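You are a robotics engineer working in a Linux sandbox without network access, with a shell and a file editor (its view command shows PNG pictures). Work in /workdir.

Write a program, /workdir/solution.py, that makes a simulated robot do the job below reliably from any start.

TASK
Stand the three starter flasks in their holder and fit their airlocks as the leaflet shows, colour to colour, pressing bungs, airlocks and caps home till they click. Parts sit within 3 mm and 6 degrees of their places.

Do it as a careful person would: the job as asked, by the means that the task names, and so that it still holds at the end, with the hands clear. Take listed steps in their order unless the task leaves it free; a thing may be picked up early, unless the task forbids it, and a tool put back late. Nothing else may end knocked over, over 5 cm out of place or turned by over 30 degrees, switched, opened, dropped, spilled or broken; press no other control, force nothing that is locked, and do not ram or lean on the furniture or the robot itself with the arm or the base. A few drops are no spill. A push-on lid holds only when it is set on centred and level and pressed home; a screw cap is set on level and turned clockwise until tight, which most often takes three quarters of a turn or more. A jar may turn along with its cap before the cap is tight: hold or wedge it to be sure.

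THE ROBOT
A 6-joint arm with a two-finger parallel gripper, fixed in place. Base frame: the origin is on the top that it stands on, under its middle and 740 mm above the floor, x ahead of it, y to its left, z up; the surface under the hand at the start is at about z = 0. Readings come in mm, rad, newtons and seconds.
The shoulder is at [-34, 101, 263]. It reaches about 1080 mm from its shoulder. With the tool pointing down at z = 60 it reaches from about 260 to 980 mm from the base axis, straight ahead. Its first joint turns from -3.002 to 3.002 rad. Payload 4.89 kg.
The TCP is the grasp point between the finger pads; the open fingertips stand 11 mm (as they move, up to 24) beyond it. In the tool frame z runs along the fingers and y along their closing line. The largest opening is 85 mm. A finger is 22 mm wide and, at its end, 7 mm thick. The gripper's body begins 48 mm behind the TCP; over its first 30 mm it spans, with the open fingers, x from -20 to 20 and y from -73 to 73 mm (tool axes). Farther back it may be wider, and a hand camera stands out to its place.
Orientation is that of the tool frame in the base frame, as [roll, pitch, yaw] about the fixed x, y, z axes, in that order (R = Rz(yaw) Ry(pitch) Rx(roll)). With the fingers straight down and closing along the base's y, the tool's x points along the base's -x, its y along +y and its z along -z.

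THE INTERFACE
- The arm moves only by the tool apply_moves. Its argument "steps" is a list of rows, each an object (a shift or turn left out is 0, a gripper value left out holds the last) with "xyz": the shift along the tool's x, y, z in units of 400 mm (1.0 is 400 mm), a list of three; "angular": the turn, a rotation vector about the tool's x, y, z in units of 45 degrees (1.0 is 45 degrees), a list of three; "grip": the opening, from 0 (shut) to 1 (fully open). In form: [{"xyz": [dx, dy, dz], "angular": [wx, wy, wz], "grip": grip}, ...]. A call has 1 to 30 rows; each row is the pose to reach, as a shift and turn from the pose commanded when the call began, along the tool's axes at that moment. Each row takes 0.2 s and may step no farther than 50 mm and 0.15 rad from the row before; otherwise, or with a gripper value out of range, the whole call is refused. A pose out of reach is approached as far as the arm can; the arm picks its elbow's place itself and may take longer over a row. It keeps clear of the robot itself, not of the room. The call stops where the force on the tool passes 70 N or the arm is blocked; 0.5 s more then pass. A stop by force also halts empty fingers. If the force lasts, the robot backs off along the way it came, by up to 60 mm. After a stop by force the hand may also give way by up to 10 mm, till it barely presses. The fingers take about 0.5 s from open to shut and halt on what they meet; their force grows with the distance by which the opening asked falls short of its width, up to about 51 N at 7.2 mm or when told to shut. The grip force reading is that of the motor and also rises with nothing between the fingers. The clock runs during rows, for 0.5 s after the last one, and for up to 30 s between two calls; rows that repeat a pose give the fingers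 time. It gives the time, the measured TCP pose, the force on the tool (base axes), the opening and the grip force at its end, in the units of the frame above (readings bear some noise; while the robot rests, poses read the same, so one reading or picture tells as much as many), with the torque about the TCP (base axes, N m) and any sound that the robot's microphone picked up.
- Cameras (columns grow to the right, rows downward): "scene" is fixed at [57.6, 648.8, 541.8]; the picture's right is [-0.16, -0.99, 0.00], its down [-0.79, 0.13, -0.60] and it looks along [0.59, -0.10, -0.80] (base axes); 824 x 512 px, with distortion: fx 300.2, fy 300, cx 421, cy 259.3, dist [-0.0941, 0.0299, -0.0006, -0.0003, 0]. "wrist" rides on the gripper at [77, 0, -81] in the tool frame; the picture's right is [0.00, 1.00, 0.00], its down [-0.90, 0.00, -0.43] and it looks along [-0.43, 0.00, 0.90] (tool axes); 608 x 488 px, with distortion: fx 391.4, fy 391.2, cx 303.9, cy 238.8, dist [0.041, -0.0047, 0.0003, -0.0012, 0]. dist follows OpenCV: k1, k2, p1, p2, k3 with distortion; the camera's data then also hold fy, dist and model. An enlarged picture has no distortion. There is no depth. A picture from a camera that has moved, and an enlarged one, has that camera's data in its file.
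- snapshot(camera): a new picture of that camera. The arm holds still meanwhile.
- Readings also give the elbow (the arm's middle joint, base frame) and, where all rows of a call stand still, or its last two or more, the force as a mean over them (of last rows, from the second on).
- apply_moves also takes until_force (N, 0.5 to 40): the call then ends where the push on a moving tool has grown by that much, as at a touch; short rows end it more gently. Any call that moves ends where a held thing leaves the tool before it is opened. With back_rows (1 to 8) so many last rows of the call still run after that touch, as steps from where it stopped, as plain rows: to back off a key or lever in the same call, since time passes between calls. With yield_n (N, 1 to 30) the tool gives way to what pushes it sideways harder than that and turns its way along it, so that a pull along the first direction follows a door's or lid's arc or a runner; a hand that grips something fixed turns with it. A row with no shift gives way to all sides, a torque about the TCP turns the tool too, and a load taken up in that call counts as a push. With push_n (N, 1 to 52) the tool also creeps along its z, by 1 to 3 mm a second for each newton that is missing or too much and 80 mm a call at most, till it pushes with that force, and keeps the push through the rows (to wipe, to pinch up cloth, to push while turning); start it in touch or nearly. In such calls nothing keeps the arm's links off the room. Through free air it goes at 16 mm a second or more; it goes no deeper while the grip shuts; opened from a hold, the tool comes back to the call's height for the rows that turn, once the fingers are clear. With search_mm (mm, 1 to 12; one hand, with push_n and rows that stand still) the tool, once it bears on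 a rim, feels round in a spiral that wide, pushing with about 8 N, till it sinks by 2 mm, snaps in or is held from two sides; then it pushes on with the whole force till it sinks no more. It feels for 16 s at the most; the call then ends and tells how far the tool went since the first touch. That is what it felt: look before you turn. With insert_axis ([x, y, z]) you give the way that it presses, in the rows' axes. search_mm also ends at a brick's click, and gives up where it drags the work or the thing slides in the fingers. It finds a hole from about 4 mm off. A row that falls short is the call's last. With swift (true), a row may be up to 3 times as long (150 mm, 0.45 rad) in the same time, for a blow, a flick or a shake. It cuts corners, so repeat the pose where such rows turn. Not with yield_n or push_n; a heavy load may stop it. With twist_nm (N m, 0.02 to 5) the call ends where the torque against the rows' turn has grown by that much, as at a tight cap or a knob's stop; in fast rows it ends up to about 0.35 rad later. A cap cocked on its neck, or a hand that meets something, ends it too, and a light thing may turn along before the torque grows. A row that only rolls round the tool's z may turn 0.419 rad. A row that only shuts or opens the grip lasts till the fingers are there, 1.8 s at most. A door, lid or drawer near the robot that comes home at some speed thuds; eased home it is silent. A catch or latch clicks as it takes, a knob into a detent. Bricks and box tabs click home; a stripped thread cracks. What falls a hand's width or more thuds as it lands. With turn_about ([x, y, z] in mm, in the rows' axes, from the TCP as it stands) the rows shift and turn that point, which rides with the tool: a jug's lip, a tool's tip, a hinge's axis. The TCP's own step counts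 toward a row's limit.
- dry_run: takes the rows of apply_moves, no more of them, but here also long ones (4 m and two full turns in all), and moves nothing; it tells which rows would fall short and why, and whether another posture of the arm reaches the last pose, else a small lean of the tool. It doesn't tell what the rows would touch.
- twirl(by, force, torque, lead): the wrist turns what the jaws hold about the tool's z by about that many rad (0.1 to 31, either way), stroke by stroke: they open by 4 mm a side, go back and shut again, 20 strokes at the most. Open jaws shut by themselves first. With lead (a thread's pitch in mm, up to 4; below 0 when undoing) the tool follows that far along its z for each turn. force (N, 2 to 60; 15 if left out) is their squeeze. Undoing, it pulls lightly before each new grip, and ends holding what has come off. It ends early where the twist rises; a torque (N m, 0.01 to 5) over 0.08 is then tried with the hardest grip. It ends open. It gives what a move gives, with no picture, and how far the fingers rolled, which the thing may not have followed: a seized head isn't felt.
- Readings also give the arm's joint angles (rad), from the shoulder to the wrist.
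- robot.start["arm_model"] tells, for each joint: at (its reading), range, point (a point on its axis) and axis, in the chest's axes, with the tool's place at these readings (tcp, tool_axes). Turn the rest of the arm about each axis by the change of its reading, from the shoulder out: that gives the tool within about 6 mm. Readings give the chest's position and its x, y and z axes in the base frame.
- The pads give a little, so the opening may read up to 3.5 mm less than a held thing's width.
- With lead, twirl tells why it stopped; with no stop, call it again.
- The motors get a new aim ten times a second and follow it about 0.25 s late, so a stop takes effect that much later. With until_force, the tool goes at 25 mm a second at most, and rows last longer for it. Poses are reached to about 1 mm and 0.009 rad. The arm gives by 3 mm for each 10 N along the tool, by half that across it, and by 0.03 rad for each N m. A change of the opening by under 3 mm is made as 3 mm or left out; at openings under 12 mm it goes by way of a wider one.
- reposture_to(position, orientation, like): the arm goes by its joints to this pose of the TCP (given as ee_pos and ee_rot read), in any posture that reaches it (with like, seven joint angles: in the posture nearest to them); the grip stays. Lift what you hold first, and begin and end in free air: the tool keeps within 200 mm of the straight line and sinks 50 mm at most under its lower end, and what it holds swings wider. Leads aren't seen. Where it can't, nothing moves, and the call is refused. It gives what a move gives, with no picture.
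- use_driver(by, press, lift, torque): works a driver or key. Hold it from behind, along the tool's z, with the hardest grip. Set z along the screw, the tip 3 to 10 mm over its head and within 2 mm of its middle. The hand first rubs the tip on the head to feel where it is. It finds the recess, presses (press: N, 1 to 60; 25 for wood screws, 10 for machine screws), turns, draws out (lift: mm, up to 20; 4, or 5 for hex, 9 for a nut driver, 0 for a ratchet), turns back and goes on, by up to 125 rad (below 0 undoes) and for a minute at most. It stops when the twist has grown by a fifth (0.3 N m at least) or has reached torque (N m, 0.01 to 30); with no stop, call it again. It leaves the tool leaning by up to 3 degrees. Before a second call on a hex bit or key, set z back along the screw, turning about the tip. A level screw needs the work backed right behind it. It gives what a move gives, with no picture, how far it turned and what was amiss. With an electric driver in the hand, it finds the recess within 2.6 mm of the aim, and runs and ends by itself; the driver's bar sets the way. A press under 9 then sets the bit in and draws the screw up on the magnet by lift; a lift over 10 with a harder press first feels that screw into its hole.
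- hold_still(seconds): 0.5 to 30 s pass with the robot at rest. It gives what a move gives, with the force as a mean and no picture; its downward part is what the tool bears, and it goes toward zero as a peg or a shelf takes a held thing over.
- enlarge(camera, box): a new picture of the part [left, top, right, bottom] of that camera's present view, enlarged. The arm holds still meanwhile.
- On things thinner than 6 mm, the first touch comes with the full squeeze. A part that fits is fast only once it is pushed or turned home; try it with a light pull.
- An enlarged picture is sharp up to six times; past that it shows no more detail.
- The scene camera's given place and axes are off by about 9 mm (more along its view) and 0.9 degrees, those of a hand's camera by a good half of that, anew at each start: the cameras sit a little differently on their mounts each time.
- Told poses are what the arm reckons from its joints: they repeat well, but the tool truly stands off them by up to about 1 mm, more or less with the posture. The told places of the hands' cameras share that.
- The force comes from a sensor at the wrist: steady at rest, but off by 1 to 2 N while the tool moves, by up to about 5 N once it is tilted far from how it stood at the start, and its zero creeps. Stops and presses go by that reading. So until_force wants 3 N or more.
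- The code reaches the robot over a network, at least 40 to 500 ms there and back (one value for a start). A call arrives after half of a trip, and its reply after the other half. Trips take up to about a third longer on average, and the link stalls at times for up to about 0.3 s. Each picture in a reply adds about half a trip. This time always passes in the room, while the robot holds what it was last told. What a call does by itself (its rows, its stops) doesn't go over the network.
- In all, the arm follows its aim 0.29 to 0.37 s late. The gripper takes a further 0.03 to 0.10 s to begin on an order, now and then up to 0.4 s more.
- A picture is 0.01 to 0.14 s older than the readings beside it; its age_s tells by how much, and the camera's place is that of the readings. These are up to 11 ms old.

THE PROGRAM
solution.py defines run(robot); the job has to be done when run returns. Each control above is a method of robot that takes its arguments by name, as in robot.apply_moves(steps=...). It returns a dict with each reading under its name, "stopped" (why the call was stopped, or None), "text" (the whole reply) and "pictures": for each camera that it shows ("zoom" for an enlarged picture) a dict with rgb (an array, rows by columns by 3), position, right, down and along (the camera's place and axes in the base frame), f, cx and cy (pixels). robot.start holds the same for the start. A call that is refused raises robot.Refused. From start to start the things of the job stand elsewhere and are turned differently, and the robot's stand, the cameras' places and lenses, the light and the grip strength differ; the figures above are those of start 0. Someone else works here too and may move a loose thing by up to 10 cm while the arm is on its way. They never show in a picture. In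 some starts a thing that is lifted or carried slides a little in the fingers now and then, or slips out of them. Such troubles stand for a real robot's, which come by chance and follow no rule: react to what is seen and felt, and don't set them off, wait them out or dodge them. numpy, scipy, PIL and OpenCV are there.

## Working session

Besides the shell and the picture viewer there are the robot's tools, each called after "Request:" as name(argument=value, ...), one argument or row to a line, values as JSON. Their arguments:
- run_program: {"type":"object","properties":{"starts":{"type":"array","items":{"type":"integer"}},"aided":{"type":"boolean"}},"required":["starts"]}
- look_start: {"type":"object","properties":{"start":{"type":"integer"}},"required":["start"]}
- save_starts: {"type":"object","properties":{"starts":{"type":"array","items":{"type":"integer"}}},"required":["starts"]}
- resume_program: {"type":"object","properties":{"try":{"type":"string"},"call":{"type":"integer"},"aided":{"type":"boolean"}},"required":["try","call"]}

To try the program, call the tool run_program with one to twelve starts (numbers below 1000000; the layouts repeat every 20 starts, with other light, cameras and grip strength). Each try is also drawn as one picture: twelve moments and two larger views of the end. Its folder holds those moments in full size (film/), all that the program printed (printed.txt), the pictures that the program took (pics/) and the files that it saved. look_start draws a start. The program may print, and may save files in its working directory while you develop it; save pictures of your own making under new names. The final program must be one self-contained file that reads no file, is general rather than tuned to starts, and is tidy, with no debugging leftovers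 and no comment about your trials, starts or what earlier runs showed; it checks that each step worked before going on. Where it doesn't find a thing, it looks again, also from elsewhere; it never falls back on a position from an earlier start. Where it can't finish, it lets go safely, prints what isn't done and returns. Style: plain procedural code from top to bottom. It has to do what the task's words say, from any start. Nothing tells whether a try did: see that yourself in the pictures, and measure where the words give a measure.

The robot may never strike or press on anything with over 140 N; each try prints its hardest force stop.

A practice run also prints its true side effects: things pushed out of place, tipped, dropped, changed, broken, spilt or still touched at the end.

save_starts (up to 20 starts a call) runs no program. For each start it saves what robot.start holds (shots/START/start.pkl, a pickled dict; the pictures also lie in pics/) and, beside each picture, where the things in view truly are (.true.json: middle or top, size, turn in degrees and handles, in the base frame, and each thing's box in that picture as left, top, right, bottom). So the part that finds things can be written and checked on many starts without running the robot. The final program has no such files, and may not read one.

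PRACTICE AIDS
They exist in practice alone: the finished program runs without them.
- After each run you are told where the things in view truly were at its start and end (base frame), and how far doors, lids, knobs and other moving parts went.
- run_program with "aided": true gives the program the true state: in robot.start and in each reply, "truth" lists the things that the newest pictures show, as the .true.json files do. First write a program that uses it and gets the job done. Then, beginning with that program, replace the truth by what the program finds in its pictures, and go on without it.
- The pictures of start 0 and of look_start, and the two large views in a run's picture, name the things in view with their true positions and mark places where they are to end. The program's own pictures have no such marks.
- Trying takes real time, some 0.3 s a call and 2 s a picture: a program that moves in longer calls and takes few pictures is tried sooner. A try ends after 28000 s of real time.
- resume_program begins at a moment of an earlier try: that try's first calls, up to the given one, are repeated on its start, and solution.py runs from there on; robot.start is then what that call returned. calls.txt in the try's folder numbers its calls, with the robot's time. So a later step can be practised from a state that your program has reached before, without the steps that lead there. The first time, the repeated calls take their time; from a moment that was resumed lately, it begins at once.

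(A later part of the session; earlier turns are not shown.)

Request:
run_program(
  starts=[2034,2035,2036,2037,2038,2039,2040,2041,2042,2043],
)

```text
start 2034: the program ran to its end; ended at 648 s after 405 calls; force stops 0; side effects: none; picture: runs/116_start2034/film.png
truly, at the start (base frame, mm): red taped flask middle [280.0, 293.0, 70.0], turned -144.0 degrees; white airlock bell middle [39.0, 632.0, 21.0], turned -114.0 degrees; yellow taped flask middle [10.0, 472.0, 70.0], turned 58.0 degrees; white airlock bell middle [17.0, 562.0, 21.0], turned -154.0 degrees; blue taped flask middle [126.0, 236.0, 70.0], turned 70.0 degrees; white airlock bell middle [279.0, 775.0, 21.0], turned -34.0 degrees; red bung middle [75.0, 934.0, 16.0], turned -167.0 degrees; red banded airlock middle [164.0, 646.0, 25.0], turned -125.0 degrees; red dust cap middle [111.0, 787.0, 6.0], turned 4.0 degrees; yellow bung middle [191.0, 808.0, 16.0], turned -64.0 degrees; yellow banded airlock middle [324.0, 659.0, 17.0], turned 38.0 degrees; yellow dust cap middle [-148.0, 853.0, 6.0], turned 8.0 degrees; blue bung middle [163.0, 914.0, 16.0], turned -62.0 degrees; blue banded airlock middle [32.0, 766.0, 17.0], turned -172.0 degrees; blue dust cap middle [375.0, 812.0, 6.0], turned -44.0 degrees
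truly, at the end (base frame, mm): red taped flask middle [144.0, 431.0, 76.0], turned -117.0 degrees; white airlock bell middle [135.0, 550.0, 187.0], turned -105.0 degrees; yellow taped flask middle [141.0, 543.0, 78.0], turned 59.0 degrees; white airlock bell middle [145.0, 430.0, 185.0], turned -166.0 degrees; blue taped flask middle [142.0, 648.0, 76.0], turned 148.0 degrees; white airlock bell middle [143.0, 649.0, 185.0], turned -25.0 degrees; red bung middle [144.0, 431.0, 142.0], turned 96.0 degrees; red banded airlock middle [144.0, 431.0, 177.0], turned -95.0 degrees; red dust cap middle [144.0, 431.0, 221.0], turned -12.0 degrees; yellow bung middle [138.0, 547.0, 144.0], turned -64.0 degrees; yellow banded airlock middle [136.0, 549.0, 179.0], turned -14.0 degrees; yellow dust cap middle [133.0, 551.0, 223.0], turned -14.0 degrees; blue bung middle [142.0, 648.0, 142.0], turned -2.0 degrees; blue banded airlock middle [142.0, 648.0, 177.0], turned -42.0 degrees; blue dust cap middle [142.0, 648.0, 221.0], turned -25.0 degrees
bell: it did not go in
bell: it did not go in
bell: it did not go in
All three flasks stand in the holder with their airlocks fitted.
The yellow flask leans by 4.7 degrees in its pocket; its middle is 4.0 mm off its place.

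start 2035: the program ran to its end; ended at 624 s after 375 calls; force stops 0; side effects: none; picture: runs/116_start2035/film.png
truly, at the start (base frame, mm): red taped flask middle [447.0, 385.0, 70.0], turned -64.0 degrees; white airlock bell middle [138.0, 962.0, 21.0], turned 99.0 degrees; yellow taped flask middle [118.0, 437.0, 70.0], turned 105.0 degrees; white airlock bell middle [333.0, 545.0, 21.0], turned -144.0 degrees; blue taped flask middle [267.0, 169.0, 70.0], turned 116.0 degrees; white airlock bell middle [105.0, 707.0, 21.0], turned -54.0 degrees; red bung middle [185.0, 845.0, 16.0], turned -90.0 degrees; red banded airlock middle [-33.0, 869.0, 17.0], turned -174.0 degrees; red dust cap middle [109.0, 623.0, 6.0], turned -146.0 degrees; yellow bung middle [318.0, 917.0, 16.0], turned 63.0 degrees; yellow banded airlock middle [231.0, 630.0, 25.0], turned 110.0 degrees; yellow dust cap middle [164.0, 778.0, 6.0], turned -161.0 degrees; blue bung middle [124.0, 539.0, 16.0], turned 143.0 degrees; blue banded airlock middle [352.0, 779.0, 17.0], turned 113.0 degrees; blue dust cap middle [446.0, 836.0, 6.0], turned -22.0 degrees; airlock leaflet middle [-76.0, 520.0, 133.0], turned 86.0 degrees
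truly, at the end (base frame, mm): red taped flask middle [243.0, 433.0, 76.0], turned -43.0 degrees; white airlock bell middle [236.0, 551.0, 187.0], turned 23.0 degrees; yellow taped flask middle [241.0, 543.0, 78.0], turned 104.0 degrees; white airlock bell middle [241.0, 649.0, 185.0], turned -135.0 degrees; blue taped flask middle [242.0, 649.0, 76.0], turned -145.0 degrees; white airlock bell middle [243.0, 434.0, 185.0], turned -100.0 degrees; red bung middle [243.0, 433.0, 142.0], turned -113.0 degrees; red banded airlock middle [243.0, 433.0, 177.0], turned 34.0 degrees; red dust cap middle [243.0, 433.0, 221.0], turned 178.0 degrees; yellow bung middle [238.0, 547.0, 144.0], turned 116.0 degrees; yellow banded airlock middle [236.0, 549.0, 179.0], turned -7.0 degrees; yellow dust cap middle [234.0, 552.0, 223.0], turned -161.0 degrees; blue bung middle [242.0, 649.0, 142.0], turned 134.0 degrees; blue banded airlock middle [242.0, 649.0, 177.0], turned -2.0 degrees; blue dust cap middle [242.0, 649.0, 221.0], turned 31.0 degrees
All three flasks stand in the holder with their airlocks fitted.
The yellow flask leans by 4.4 degrees in its pocket; its middle is 5.1 mm off its place.

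start 2036: the program ran to its end; ended at 565 s after 339 calls; force stops 0; side effects: none; picture: runs/116_start2036/film.png
truly, at the start (base frame, mm): red taped flask middle [373.0, 252.0, 70.0], turned -106.0 degrees; white airlock bell middle [109.0, 917.0, 21.0], turned 95.0 degrees; yellow taped flask middle [49.0, 553.0, 70.0], turned 83.0 degrees; white airlock bell middle [16.0, 692.0, 21.0], turned -10.0 degrees; blue taped flask middle [52.0, 396.0, 70.0], turned -71.0 degrees; white airlock bell middle [262.0, 860.0, 21.0], turned -73.0 degrees; red bung middle [71.0, 651.0, 16.0], turned 25.0 degrees; red banded airlock middle [114.0, 837.0, 17.0], turned -87.0 degrees; red dust cap middle [310.0, 620.0, 6.0], turned 147.0 degrees; yellow bung middle [132.0, 778.0, 16.0], turned -10.0 degrees; yellow banded airlock middle [70.0, 718.0, 17.0], turned 92.0 degrees; yellow dust cap middle [297.0, 743.0, 6.0], turned -147.0 degrees; blue bung middle [410.0, 943.0, 16.0], turned -180.0 degrees; blue banded airlock middle [237.0, 807.0, 17.0], turned 125.0 degrees; blue dust cap middle [103.0, 874.0, 6.0], turned -86.0 degrees; airlock leaflet middle [-144.0, 508.0, 133.0], turned 92.0 degrees
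truly, at the end (base frame, mm): red taped flask middle [193.0, 432.0, 76.0], turned -71.0 degrees; white airlock bell middle [193.0, 433.0, 185.0], turned 135.0 degrees; yellow taped flask middle [192.0, 544.0, 79.0], turned 81.0 degrees; white airlock bell middle [188.0, 551.0, 187.0], turned -19.0 degrees; blue taped flask middle [193.0, 649.0, 76.0], turned -81.0 degrees; white airlock bell middle [193.0, 649.0, 185.0], turned -68.0 degrees; red bung middle [193.0, 432.0, 142.0], turned 1.0 degrees; red banded airlock middle [193.0, 432.0, 177.0], turned 56.0 degrees; red dust cap middle [193.0, 432.0, 221.0], turned 177.0 degrees; yellow bung middle [189.0, 548.0, 144.0], turned -32.0 degrees; yellow banded airlock middle [188.0, 551.0, 179.0], turned 3.0 degrees; yellow dust cap middle [186.0, 554.0, 223.0], turned -157.0 degrees; blue bung middle [193.0, 649.0, 142.0], turned -45.0 degrees; blue banded airlock middle [193.0, 649.0, 177.0], turned 167.0 degrees; blue dust cap middle [193.0, 649.0, 221.0], turned -145.0 degrees; airlock leaflet middle [-144.0, 508.0, 133.0], turned 92.0 degrees
yellow bung: the fingers met something
All three flasks stand in the holder with their airlocks fitted.
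The yellow flask leans by 4.6 degrees in its pocket; its middle is 4.8 mm off its place.

start 2037: the program ran to its end; ended at 611 s after 336 calls; force stops 0; side effects: none; picture: runs/116_start2037/film.png
truly, at the start (base frame, mm): red taped flask middle [-6.0, 394.0, 70.0], turned 9.0 degrees; white airlock bell middle [337.0, 773.0, 21.0], turned -2.0 degrees; yellow taped flask middle [129.0, 314.0, 70.0], turned 72.0 degrees; white airlock bell middle [174.0, 932.0, 21.0], turned -174.0 degrees; blue taped flask middle [-34.0, 225.0, 70.0], turned 94.0 degrees; white airlock bell middle [229.0, 754.0, 21.0], turned 131.0 degrees; red bung middle [169.0, 875.0, 16.0], turned 176.0 degrees; red banded airlock middle [58.0, 655.0, 17.0], turned 155.0 degrees; red dust cap middle [-22.0, 587.0, 6.0], turned -170.0 degrees; yellow bung middle [121.0, 803.0, 16.0], turned -29.0 degrees; yellow banded airlock middle [-41.0, 717.0, 17.0], turned 71.0 degrees; yellow dust cap middle [385.0, 655.0, 6.0], turned 56.0 degrees; blue bung middle [232.0, 452.0, 16.0], turned -45.0 degrees; blue banded airlock middle [-11.0, 496.0, 17.0], turned -22.0 degrees; blue dust cap middle [-200.0, 897.0, 6.0], turned 19.0 degrees; airlock leaflet middle [-191.0, 540.0, 133.0], turned 90.0 degrees
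truly, at the end (base frame, mm): red taped flask middle [144.0, 432.0, 76.0], turned -9.0 degrees; white airlock bell middle [137.0, 550.0, 187.0], turned 21.0 degrees; yellow taped flask middle [141.0, 544.0, 78.0], turned 149.0 degrees; white airlock bell middle [141.0, 649.0, 185.0], turned -109.0 degrees; blue taped flask middle [142.0, 648.0, 76.0], turned 13.0 degrees; white airlock bell middle [143.0, 433.0, 185.0], turned 137.0 degrees; red bung middle [144.0, 432.0, 142.0], turned 161.0 degrees; red banded airlock middle [144.0, 432.0, 177.0], turned 48.0 degrees; red dust cap middle [144.0, 432.0, 221.0], turned 153.0 degrees; yellow bung middle [138.0, 547.0, 144.0], turned -37.0 degrees; yellow banded airlock middle [136.0, 549.0, 179.0], turned 61.0 degrees; yellow dust cap middle [134.0, 552.0, 223.0], turned 79.0 degrees; blue bung middle [142.0, 648.0, 142.0], turned -68.0 degrees; blue banded airlock middle [142.0, 648.0, 177.0], turned -7.0 degrees; blue dust cap middle [142.0, 648.0, 221.0], turned 79.0 degrees; airlock leaflet middle [-191.0, 540.0, 133.0], turned 90.0 degrees
All three flasks stand in the holder with their airlocks fitted.
The yellow flask leans by 4.5 degrees in its pocket; its middle is 5.2 mm off its place.

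start 2038: the program ran to its end; ended at 524 s after 317 calls; force stops 0; side effects: none; picture: runs/116_start2038/film.png
truly, at the start (base frame, mm): red taped flask middle [298.0, 501.0, 70.0], turned -26.0 degrees; white airlock bell middle [148.0, 751.0, 21.0], turned -94.0 degrees; yellow taped flask middle [-9.0, 361.0, 70.0], turned 6.0 degrees; white airlock bell middle [184.0, 855.0, 21.0], turned -180.0 degrees; blue taped flask middle [134.0, 172.0, 70.0], turned 64.0 degrees; white airlock bell middle [-24.0, 537.0, 21.0], turned -44.0 degrees; red bung middle [46.0, 877.0, 16.0], turned -12.0 degrees; red banded airlock middle [-164.0, 730.0, 17.0], turned 119.0 degrees; red dust cap middle [273.0, 667.0, 6.0], turned 1.0 degrees; yellow bung middle [200.0, 797.0, 16.0], turned -7.0 degrees; yellow banded airlock middle [-35.0, 832.0, 55.0], turned 95.0 degrees; yellow dust cap middle [-11.0, 606.0, 6.0], turned -39.0 degrees; blue bung middle [19.0, 474.0, 16.0], turned 95.0 degrees; blue banded airlock middle [363.0, 725.0, 17.0], turned 17.0 degrees; blue dust cap middle [276.0, 823.0, 6.0], turned -136.0 degrees; airlock leaflet middle [-186.0, 449.0, 133.0], turned 88.0 degrees
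truly, at the end (base frame, mm): red taped flask middle [142.0, 383.0, 76.0], turned -22.0 degrees; white airlock bell middle [138.0, 501.0, 187.0], turned -95.0 degrees; yellow taped flask middle [142.0, 494.0, 79.0], turned -10.0 degrees; white airlock bell middle [142.0, 597.0, 185.0], turned 179.0 degrees; blue taped flask middle [142.0, 598.0, 76.0], turned 122.0 degrees; white airlock bell middle [142.0, 382.0, 185.0], turned -27.0 degrees; red bung middle [142.0, 383.0, 142.0], turned -43.0 degrees; red banded airlock middle [142.0, 383.0, 177.0], turned 162.0 degrees; red dust cap middle [142.0, 383.0, 221.0], turned 1.0 degrees; yellow bung middle [139.0, 498.0, 144.0], turned -5.0 degrees; yellow banded airlock middle [137.0, 501.0, 179.0], turned 73.0 degrees; yellow dust cap middle [136.0, 504.0, 223.0], turned -47.0 degrees; blue bung middle [142.0, 598.0, 142.0], turned 89.0 degrees; blue banded airlock middle [142.0, 598.0, 177.0], turned 29.0 degrees; blue dust cap middle [142.0, 598.0, 221.0], turned -136.0 degrees
All three flasks stand in the holder with their airlocks fitted.
The yellow flask leans by 4.5 degrees in its pocket; its middle is 5.3 mm off its place.

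start 2039: the program ran to its end; ended at 548 s after 347 calls; force stops 0; side effects: none; picture: runs/116_start2039/film.png
truly, at the start (base frame, mm): red taped flask middle [184.0, 307.0, 70.0], turned -8.0 degrees; white airlock bell middle [147.0, 768.0, 21.0], turned -46.0 degrees; yellow taped flask middle [361.0, 371.0, 70.0], turned -40.0 degrees; white airlock bell middle [16.0, 680.0, 21.0], turned -5.0 degrees; blue taped flask middle [56.0, 205.0, 70.0], turned 127.0 degrees; white airlock bell middle [243.0, 776.0, 21.0], turned 59.0 degrees; red bung middle [434.0, 830.0, 16.0], turned 86.0 degrees; red banded airlock middle [263.0, 933.0, 17.0], turned -27.0 degrees; red dust cap middle [381.0, 551.0, 6.0], turned 50.0 degrees; yellow bung middle [328.0, 829.0, 16.0], turned -52.0 degrees; yellow banded airlock middle [107.0, 470.0, 23.0], turned 167.0 degrees; yellow dust cap middle [411.0, 710.0, 6.0], turned 67.0 degrees; blue bung middle [122.0, 925.0, 16.0], turned 131.0 degrees; blue banded airlock middle [204.0, 668.0, 25.0], turned 5.0 degrees; blue dust cap middle [-154.0, 739.0, 6.0], turned -42.0 degrees; long dip tube middle [256.0, -108.0, 128.0], turned 90.0 degrees
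truly, at the end (base frame, mm): red taped flask middle [193.0, 433.0, 76.0], turned -25.0 degrees; white airlock bell middle [193.0, 647.0, 185.0], turned -37.0 degrees; yellow taped flask middle [192.0, 544.0, 78.0], turned -9.0 degrees; white airlock bell middle [193.0, 433.0, 185.0], turned -25.0 degrees; blue taped flask middle [193.0, 647.0, 76.0], turned 32.0 degrees; white airlock bell middle [187.0, 551.0, 187.0], turned 58.0 degrees; red bung middle [193.0, 433.0, 142.0], turned 156.0 degrees; red banded airlock middle [193.0, 433.0, 177.0], turned -48.0 degrees; red dust cap middle [193.0, 433.0, 221.0], turned 53.0 degrees; yellow bung middle [189.0, 548.0, 144.0], turned -44.0 degrees; yellow banded airlock middle [187.0, 550.0, 179.0], turned -33.0 degrees; yellow dust cap middle [186.0, 553.0, 223.0], turned 75.0 degrees; blue bung middle [193.0, 647.0, 142.0], turned 62.0 degrees; blue banded airlock middle [193.0, 647.0, 177.0], turned -81.0 degrees; blue dust cap middle [193.0, 647.0, 221.0], turned -34.0 degrees
blue airlock: the arm was stopped on its way (stopped in row 10: the held thing left the tool; the commanded pose is now the measured one)
All three flasks stand in the holder with their airlocks fitted.
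The yellow flask leans by 4.6 degrees in its pocket; its middle is 4.7 mm off its place.

start 2040: the program ran to its end; ended at 541 s after 333 calls; force stops 0; side effects: none; picture: runs/116_start2040/film.png
truly, at the start (base frame, mm): red taped flask middle [358.0, 443.0, 70.0], turned -66.0 degrees; white airlock bell middle [355.0, 734.0, 21.0], turned -94.0 degrees; yellow taped flask middle [48.0, 235.0, 70.0], turned -85.0 degrees; white airlock bell middle [190.0, 725.0, 21.0], turned 113.0 degrees; blue taped flask middle [355.0, 239.0, 70.0], turned -109.0 degrees; white airlock bell middle [253.0, 834.0, 21.0], turned 175.0 degrees; red bung middle [307.0, 884.0, 16.0], turned -151.0 degrees; red banded airlock middle [29.0, 585.0, 17.0], turned -156.0 degrees; red dust cap middle [117.0, 711.0, 6.0], turned 88.0 degrees; yellow bung middle [126.0, 875.0, 16.0], turned -176.0 degrees; yellow banded airlock middle [68.0, 434.0, 17.0], turned -171.0 degrees; yellow dust cap middle [182.0, 780.0, 6.0], turned -75.0 degrees; blue bung middle [91.0, 615.0, 16.0], turned -131.0 degrees; blue banded airlock middle [197.0, 612.0, 25.0], turned -57.0 degrees; blue dust cap middle [193.0, 852.0, 6.0], turned 75.0 degrees; airlock leaflet middle [-128.0, 454.0, 133.0], turned 93.0 degrees
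truly, at the end (base frame, mm): red taped flask middle [193.0, 383.0, 76.0], turned -62.0 degrees; white airlock bell middle [194.0, 599.0, 185.0], turned -90.0 degrees; yellow taped flask middle [191.0, 494.0, 78.0], turned -31.0 degrees; white airlock bell middle [194.0, 383.0, 185.0], turned 104.0 degrees; blue taped flask middle [194.0, 598.0, 76.0], turned -58.0 degrees; white airlock bell middle [185.0, 502.0, 187.0], turned 174.0 degrees; red bung middle [193.0, 383.0, 142.0], turned 118.0 degrees; red banded airlock middle [193.0, 383.0, 177.0], turned 29.0 degrees; red dust cap middle [193.0, 383.0, 221.0], turned 62.0 degrees; yellow bung middle [188.0, 498.0, 144.0], turned 161.0 degrees; yellow banded airlock middle [187.0, 500.0, 179.0], turned -142.0 degrees; yellow dust cap middle [185.0, 503.0, 223.0], turned -98.0 degrees; blue bung middle [194.0, 598.0, 142.0], turned -136.0 degrees; blue banded airlock middle [194.0, 598.0, 177.0], turned -57.0 degrees; blue dust cap middle [194.0, 598.0, 221.0], turned 68.0 degrees; airlock leaflet middle [-128.0, 454.0, 133.0], turned 93.0 degrees
All three flasks stand in the holder with their airlocks fitted.
The yellow flask leans by 4.5 degrees in its pocket; its middle is 4.7 mm off its place.

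start 2041: the program ran to its end; ended at 466 s after 257 calls; force stops 0; side effects: none; picture: runs/116_start2041/film.png
truly, at the start (base frame, mm): red taped flask middle [1093.0, -148.0, 70.0], turned -129.0 degrees; white airlock bell middle [798.0, -151.0, 21.0], turned -102.0 degrees; yellow taped flask middle [945.0, -374.0, 70.0], turned -95.0 degrees; white airlock bell middle [573.0, -144.0, 21.0], turned -166.0 degrees; blue taped flask middle [771.0, -21.0, 70.0], turned 78.0 degrees; white airlock bell middle [709.0, -391.0, 21.0], turned 94.0 degrees; red bung middle [398.0, -164.0, 16.0], turned -30.0 degrees; red banded airlock middle [497.0, -213.0, 17.0], turned 162.0 degrees; red dust cap middle [397.0, -265.0, 6.0], turned 17.0 degrees; yellow bung middle [648.0, -366.0, 16.0], turned -7.0 degrees; yellow banded airlock middle [805.0, -349.0, 22.0], turned -48.0 degrees; yellow dust cap middle [654.0, -120.0, 6.0], turned 107.0 degrees; blue bung middle [547.0, -526.0, 16.0], turned -122.0 degrees; blue banded airlock middle [521.0, -318.0, 17.0], turned 95.0 degrees; blue dust cap middle [407.0, -347.0, 6.0], turned 23.0 degrees
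truly, at the end (base frame, mm): red taped flask middle [1154.0, -140.0, 70.0], turned -129.0 degrees; white airlock bell middle [652.0, -257.0, 185.0], turned -120.0 degrees; yellow taped flask middle [757.0, -259.0, 79.0], turned 169.0 degrees; white airlock bell middle [750.0, -263.0, 187.0], turned -147.0 degrees; blue taped flask middle [651.0, -257.0, 76.0], turned 55.0 degrees; white airlock bell middle [709.0, -391.0, 21.0], turned 94.0 degrees; red bung middle [398.0, -164.0, 16.0], turned -30.0 degrees; red banded airlock middle [497.0, -213.0, 17.0], turned 162.0 degrees; red dust cap middle [397.0, -265.0, 6.0], turned 17.0 degrees; yellow bung middle [753.0, -263.0, 144.0], turned 5.0 degrees; yellow banded airlock middle [750.0, -264.0, 179.0], turned 90.0 degrees; yellow dust cap middle [748.0, -267.0, 223.0], turned 100.0 degrees; blue bung middle [651.0, -257.0, 142.0], turned -101.0 degrees; blue banded airlock middle [651.0, -257.0, 177.0], turned 129.0 degrees; blue dust cap middle [651.0, -257.0, 221.0], turned 45.0 degrees
red flask: there is no room to take it
red flask: there is no room to take it
red flask: there is no room to take it
red flask: there is no room to take it
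red flask: there is no room to take it
red flask: there is no room to take it
Not done: red flask, red bung, red airlock, red bell, red cap
The yellow flask leans by 4.9 degrees in its pocket; its middle is 3.6 mm off its place.

start 2042: the program ran to its end; ended at 769 s after 405 calls; force stops 0; side effects: none; picture: runs/116_start2042/film.png
truly, at the start (base frame, mm): red taped flask middle [479.0, -273.0, 70.0], turned -174.0 degrees; white airlock bell middle [843.0, -73.0, 21.0], turned -59.0 degrees; yellow taped flask middle [281.0, -335.0, 70.0], turned 48.0 degrees; white airlock bell middle [486.0, 51.0, 21.0], turned 51.0 degrees; blue taped flask middle [125.0, -193.0, 71.0], turned 178.0 degrees; white airlock bell middle [743.0, -227.0, 21.0], turned 36.0 degrees; red bung middle [576.0, -9.0, 16.0], turned -129.0 degrees; red banded airlock middle [725.0, -70.0, 17.0], turned 72.0 degrees; red dust cap middle [811.0, -301.0, 6.0], turned 62.0 degrees; yellow bung middle [723.0, -140.0, 16.0], turned -32.0 degrees; yellow banded airlock middle [363.0, -172.0, 35.0], turned 76.0 degrees; yellow dust cap middle [723.0, 105.0, 6.0], turned -17.0 degrees; blue bung middle [612.0, -312.0, 16.0], turned -106.0 degrees; blue banded airlock middle [476.0, -24.0, 17.0], turned -6.0 degrees; blue dust cap middle [828.0, -217.0, 6.0], turned -151.0 degrees; airlock leaflet middle [429.0, 198.0, 133.0], turned -1.0 degrees
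truly, at the end (base frame, mm): red taped flask middle [333.0, -143.0, 76.0], turned -169.0 degrees; white airlock bell middle [452.0, -139.0, 187.0], turned -64.0 degrees; yellow taped flask middle [444.0, -142.0, 78.0], turned 83.0 degrees; white airlock bell middle [331.0, -144.0, 185.0], turned 14.0 degrees; blue taped flask middle [125.0, -193.0, 71.0], turned 178.0 degrees; white airlock bell middle [743.0, -227.0, 21.0], turned 36.0 degrees; red bung middle [333.0, -143.0, 142.0], turned 61.0 degrees; red banded airlock middle [333.0, -143.0, 177.0], turned -53.0 degrees; red dust cap middle [333.0, -143.0, 221.0], turned -12.0 degrees; yellow bung middle [449.0, -140.0, 144.0], turned -48.0 degrees; yellow banded airlock middle [452.0, -139.0, 179.0], turned 43.0 degrees; yellow dust cap middle [455.0, -137.0, 223.0], turned -77.0 degrees; blue bung middle [612.0, -312.0, 16.0], turned -106.0 degrees; blue banded airlock middle [476.0, -24.0, 17.0], turned -6.0 degrees; blue dust cap middle [828.0, -217.0, 6.0], turned -151.0 degrees; airlock leaflet middle [429.0, 198.0, 133.0], turned -1.0 degrees
blue flask: it was not found
blue flask: it was not found
blue flask: it was not found
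blue flask: it was not found
blue flask: it was not found
blue flask: it was not found
blue flask: there is no room to take it
blue flask: it was not found
blue flask: there is no room to take it
red bung: the fingers did not take it
Not done: blue flask, blue bung, blue airlock, blue bell, blue cap
The yellow flask leans by 4.5 degrees in its pocket; its middle is 5.2 mm off its place.

start 2043: the program ran to its end; ended at 573 s after 337 calls; force stops 0; side effects: none; picture: runs/116_start2043/film.png
truly, at the start (base frame, mm): red taped flask middle [322.0, 475.0, 70.0], turned -90.0 degrees; white airlock bell middle [324.0, 753.0, 21.0], turned 43.0 degrees; yellow taped flask middle [42.0, 406.0, 70.0], turned 128.0 degrees; white airlock bell middle [95.0, 698.0, 21.0], turned 109.0 degrees; blue taped flask middle [75.0, 220.0, 70.0], turned -52.0 degrees; white airlock bell middle [342.0, 707.0, 21.0], turned -31.0 degrees; red bung middle [134.0, 807.0, 16.0], turned -111.0 degrees; red banded airlock middle [-160.0, 856.0, 17.0], turned 125.0 degrees; red dust cap middle [84.0, 532.0, 6.0], turned 19.0 degrees; yellow bung middle [237.0, 810.0, 16.0], turned 20.0 degrees; yellow banded airlock middle [-12.0, 569.0, 17.0], turned 172.0 degrees; yellow dust cap middle [368.0, 625.0, 6.0], turned 26.0 degrees; blue bung middle [149.0, 720.0, 16.0], turned -104.0 degrees; blue banded airlock middle [193.0, 609.0, 25.0], turned -94.0 degrees; blue dust cap middle [110.0, 879.0, 6.0], turned 166.0 degrees; airlock leaflet middle [-141.0, 490.0, 133.0], turned 90.0 degrees
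truly, at the end (base frame, mm): red taped flask middle [194.0, 383.0, 76.0], turned -86.0 degrees; white airlock bell middle [188.0, 503.0, 187.0], turned 47.0 degrees; yellow taped flask middle [192.0, 494.0, 78.0], turned 126.0 degrees; white airlock bell middle [194.0, 385.0, 185.0], turned 113.0 degrees; blue taped flask middle [193.0, 598.0, 76.0], turned -145.0 degrees; white airlock bell middle [193.0, 599.0, 185.0], turned -14.0 degrees; red bung middle [194.0, 383.0, 142.0], turned -126.0 degrees; red banded airlock middle [194.0, 383.0, 177.0], turned -30.0 degrees; red dust cap middle [194.0, 383.0, 221.0], turned -12.0 degrees; yellow bung middle [190.0, 499.0, 144.0], turned 14.0 degrees; yellow banded airlock middle [189.0, 501.0, 179.0], turned -32.0 degrees; yellow dust cap middle [187.0, 504.0, 223.0], turned 34.0 degrees; blue bung middle [193.0, 598.0, 142.0], turned -111.0 degrees; blue banded airlock middle [193.0, 598.0, 177.0], turned 8.0 degrees; blue dust cap middle [193.0, 598.0, 221.0], turned 158.0 degrees; airlock leaflet middle [-141.0, 490.0, 133.0], turned 90.0 degrees
red bung: the fingers did not take it
All three flasks stand in the holder with their airlocks fitted.
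The yellow flask leans by 4.5 degrees in its pocket; its middle is 4.5 mm off its place.
```

```bash
cd /workdir; cmp solution.py tmp/final_116.py && echo same; ls runs/116_start2041; ls runs/116_start2041/pics | head -70 | tr '\n' ' '; sed -n 1,175p dev/p1_geometry.py | sed -n '36,175p'
```

```text
same
calls.txt
film
film.png
pics
printed.txt
solution.py
000_scene.json 000_scene.png 000_wrist.json 000_wrist.png 002_scene.json 002_scene.png 005_wrist.json 005_wrist.png 008_wrist.json 008_wrist.png 010_wrist.json 010_wrist.png 013_wrist.json 013_wrist.png 015_wrist.json 015_wrist.png 018_wrist.json 018_wrist.png 020_wrist.json 020_wrist.png 022_wrist.json 022_wrist.png 025_wrist.json 025_wrist.png 028_wrist.json 028_wrist.png 030_wrist.json 030_wrist.png 033_wrist.json 033_wrist.png 036_wrist.json 036_wrist.png 038_wrist.json 038_wrist.png 041_wrist.json 041_wrist.png 043_wrist.json 043_wrist.png 046_wrist.json 046_wrist.png 048_wrist.json 048_wrist.png 051_wrist.json 051_wrist.png 053_wrist.json 053_wrist.png 056_wrist.json 056_wrist.png 063_wrist.json 063_wrist.png 077_wrist.json 077_wrist.png 080_wrist.json 080_wrist.png 087_wrist.json 087_wrist.png 097_wrist.json 097_wrist.png 100_wrist.json 100_wrist.png 106_wrist.json 106_wrist.png 118_wrist.json 118_wrist.png 121_wrist.json 121_wrist.png 127_wrist.json 127_wrist.png 138_wrist.json 138_wrist.png # The outline that the hand keeps clear of: (heights, radii).
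OUTLINE = {
    "flask": ((0, 8, 14, 103, 140), (36, 42.5, 42.5, 19, 19)),
    "bung": ((0, 18, 32), (14, 19.5, 19.5)),
    "airlock": ((0, 25, 33, 94), (4.5, 5, 17, 17)),
    "bell": ((0, 42), (11, 11)),
    "cap": ((0, 12), (20.2, 20.2)),
}
# A part on its side: (the rise of its axis, the height of its lower end's middle).
LYING = {"flask": (-0.18, 43.6), "bung": (0.33, 11.3), "airlock": (0, 17), "bell": (0, 11), "cap": (0, 20.2)}
PITCH, POCKET_FLOOR, HOLDER_TOP = 108.0, 6.0, 22.0
STAND_SIZE = np.array([184.0, 56.0, 36.0])
LEAFLET_WIDTH, LEAFLET_LENGTH, LEAFLET_LEAN = 420.0, 297.0, 0.47
# The holder's x runs from red to blue and its y toward the wall. The arm stays short of the wall
# and above the gear that stands at both ends of the bench: boxes as (low corner, high corner).
WALL = 440.0
BENCH_GEAR = [((470, -30, 0), (640, 160, 106)), ((640, -20, 0), (1300, 440, 275)),
              ((-1100, -360, 0), (-600, 0, 250))]
UNSEEN = [((-420, -350, 0), (640, 440, 150)), ((-340, 240, 0), (300, 440, 275))]  # until it has been looked at
WORK_AREA = ((-470.0, -345.0), (530.0, 430.0))


def unit(v):
    return v / np.linalg.norm(v, axis=-1, keepdims=True)


def turn(rotation_vector):
    return Rotation.from_rotvec(rotation_vector).as_matrix()


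def turn_vector(R):
    return Rotation.from_matrix(R).as_rotvec()


def angle_between(a, b):
    return np.arccos(np.clip(np.sum(unit(a) * unit(b), -1), -1, 1))


def align(a, b):
    """The smallest turn that takes direction a to direction b."""
    normal = np.cross(a, b)
    if np.linalg.norm(normal) < 1e-9:
        normal = np.cross(a, [0.6, 0.48, 0.64])
    return turn(unit(normal) * angle_between(a, b))


def level(yaw):
    return np.array([np.cos(yaw), np.sin(yaw), 0.0])


def lying_axis(kind, heading):
    return np.cos(LYING[kind][0]) * heading + np.sin(LYING[kind][0]) * UP


def new_thing(kind, colour, o, R):
    return {"kind": kind, "colour": colour, "o": np.array(o, float), "R": R, "state": "loose"}


def known_things():
    """All things whose place is known, but for the bells that are inside their airlocks."""
    return [S.holder] + S.fixtures + [part for part in S.parts if part["state"] != "lost"
                                      and (part["kind"], part["state"]) != ("bell", "fitted")]


def name_of(thing):
    return "bell" if thing["kind"] == "bell" else f"{thing['colour']} {thing['kind']}"


def axis_of(thing):
    return thing["R"][:, 2]


def is_upright(thing):
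    return bool(axis_of(thing)[2] > 0.95)


def yaw_of(thing):
    return np.arctan2(thing["R"][1, 0], thing["R"][0, 0])


def length_of(thing):
    return OUTLINE[thing["kind"]][0][-1]


def on_axis(thing, height):
    return thing["o"] + height * axis_of(thing)


def middle_of(thing):
    return on_axis(thing, length_of(thing) / 2)


def turned_round(thing):
    """The same thing with its ends exchanged."""
    return dict(thing, o=on_axis(thing, length_of(thing)), R=thing["R"] * (1, -1, -1))


def to_world(thing, points):
    return thing["o"] + np.asarray(points, float) @ thing["R"].T


def to_local(thing, points):
    return (points - thing["o"]) @ thing["R"]


def circle(radius, height, count):
    a = np.arange(count) * 2 * np.pi / count
    return np.stack([radius * np.cos(a), radius * np.sin(a), np.full(count, float(height))], 1)


def pocket_x(colour):
    return (COLOURS.index(colour) - 1) * PITCH


def box_distance(points, low, high):
    d = np.maximum(np.asarray(low) - points, points - np.asarray(high))
    return np.linalg.norm(np.maximum(d, 0), axis=-1) + np.minimum(d.max(-1), 0)


def distance_to(thing, points):
    """About how far the points lie outside a thing."""
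    p = to_local(thing, points)
    if thing["kind"] == "holder":
        block = box_distance(p, (-163, -69, -20), (163, 55, HOLDER_TOP))
        brackets = box_distance(p, (-185, -20, -20), (185, 20, 12))
        across = np.hypot(p[..., 0] - PITCH * np.clip(np.round(p[..., 0] / PITCH), -1, 1), p[..., 1])
        return np.maximum(np.minimum(block, brackets), np.minimum(41 - across, p[..., 2] - POCKET_FLOOR))
    if thing["kind"] == "stand":
        return box_distance(p, STAND_SIZE * (-0.5, -0.5, -1), STAND_SIZE * (0.5, 0.5, 1))
    if thing["kind"] == "leaflet":
        block = box_distance(p, (-LEAFLET_WIDTH / 2 - 4, -6, -20), (LEAFLET_WIDTH / 2 + 4, 200, 270))
        return np.maximum(block, p[..., 2] * np.sin(LEAFLET_LEAN) - p[..., 1] * np.cos(LEAFLET_LEAN) - 6)
    heights, radii = OUTLINE[thing["kind"]]
    out = np.hypot(p[..., 0], p[..., 1]) - np.interp(p[..., 2], heights, radii)
    beyond = np.maximum(-p[..., 2], p[..., 2] - heights[-1])
    return np.hypot(np.maximum(out, 0), np.maximum(beyond, 0)) + np.minimum(np.maximum(out, beyond), 0)


def is_on_bench(place, rolled):
    """Whether a part can be at a place: over the table, farther along its front if it has rolled, and not in the
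```

View /workdir/runs/116_start2041/film.png

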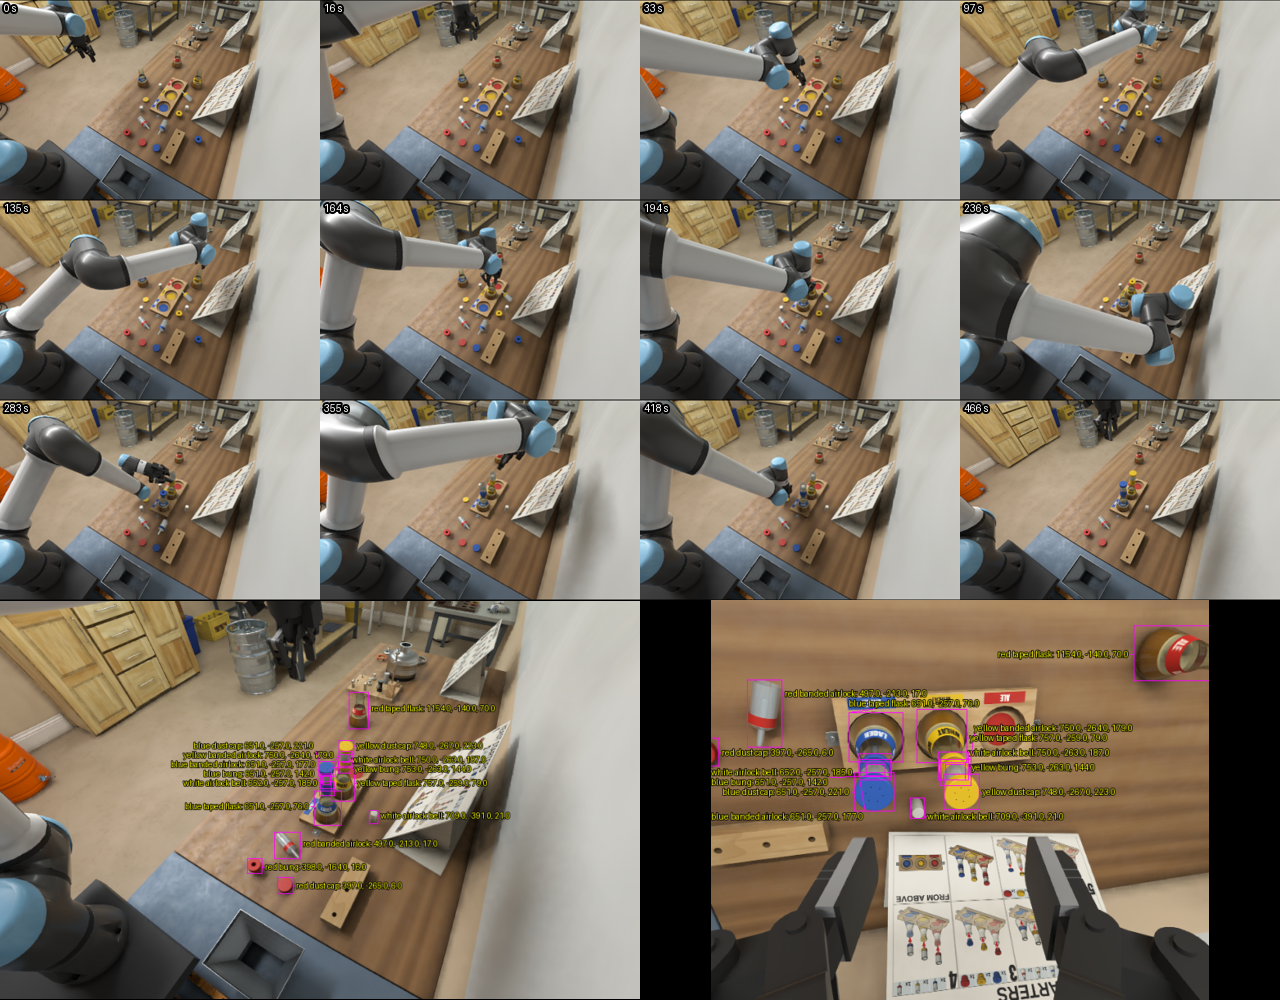

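```bash
cd /workdir; ls; wc -l dev/*.py solution.py; cat build.sh; ls runs | tail -5
```

```text
__pycache__
build.sh
dev
pics
runs
shots
solution.py
start0
tmp
    79 dev/base0.py
   128 dev/dev.py
    20 dev/e1.py
    44 dev/e2.py
    19 dev/e3.py
   308 dev/p1_geometry.py
   203 dev/p2_motion.py
   559 dev/p3_vision.py
   231 dev/p4_plan.py
   651 dev/p5_job.py
    38 dev/survey0.py
    34 dev/x_exp.py
    36 dev/x_shapes.py
     3 dev/x_survey.py
  1952 solution.py
  4305 total
#!/bin/bash
# build.sh            -> final program
# build.sh V [RESUME] [EXTRA] -> with development hooks
cd /workdir
cat dev/p1_geometry.py dev/p2_motion.py dev/p3_vision.py dev/p4_plan.py dev/p5_job.py > solution.py
if [ -n "$1" ]; then
  echo -e "\nVERBOSE = $1\nRESUME = '$2'" >> solution.py
  cat dev/dev.py >> solution.py
  if [ -n "$3" ]; then cat $3 >> solution.py; fi
fi
python -c "import ast;ast.parse(open('solution.py').read())"
116_start2039
116_start2040
116_start2041
116_start2042
116_start2043
```

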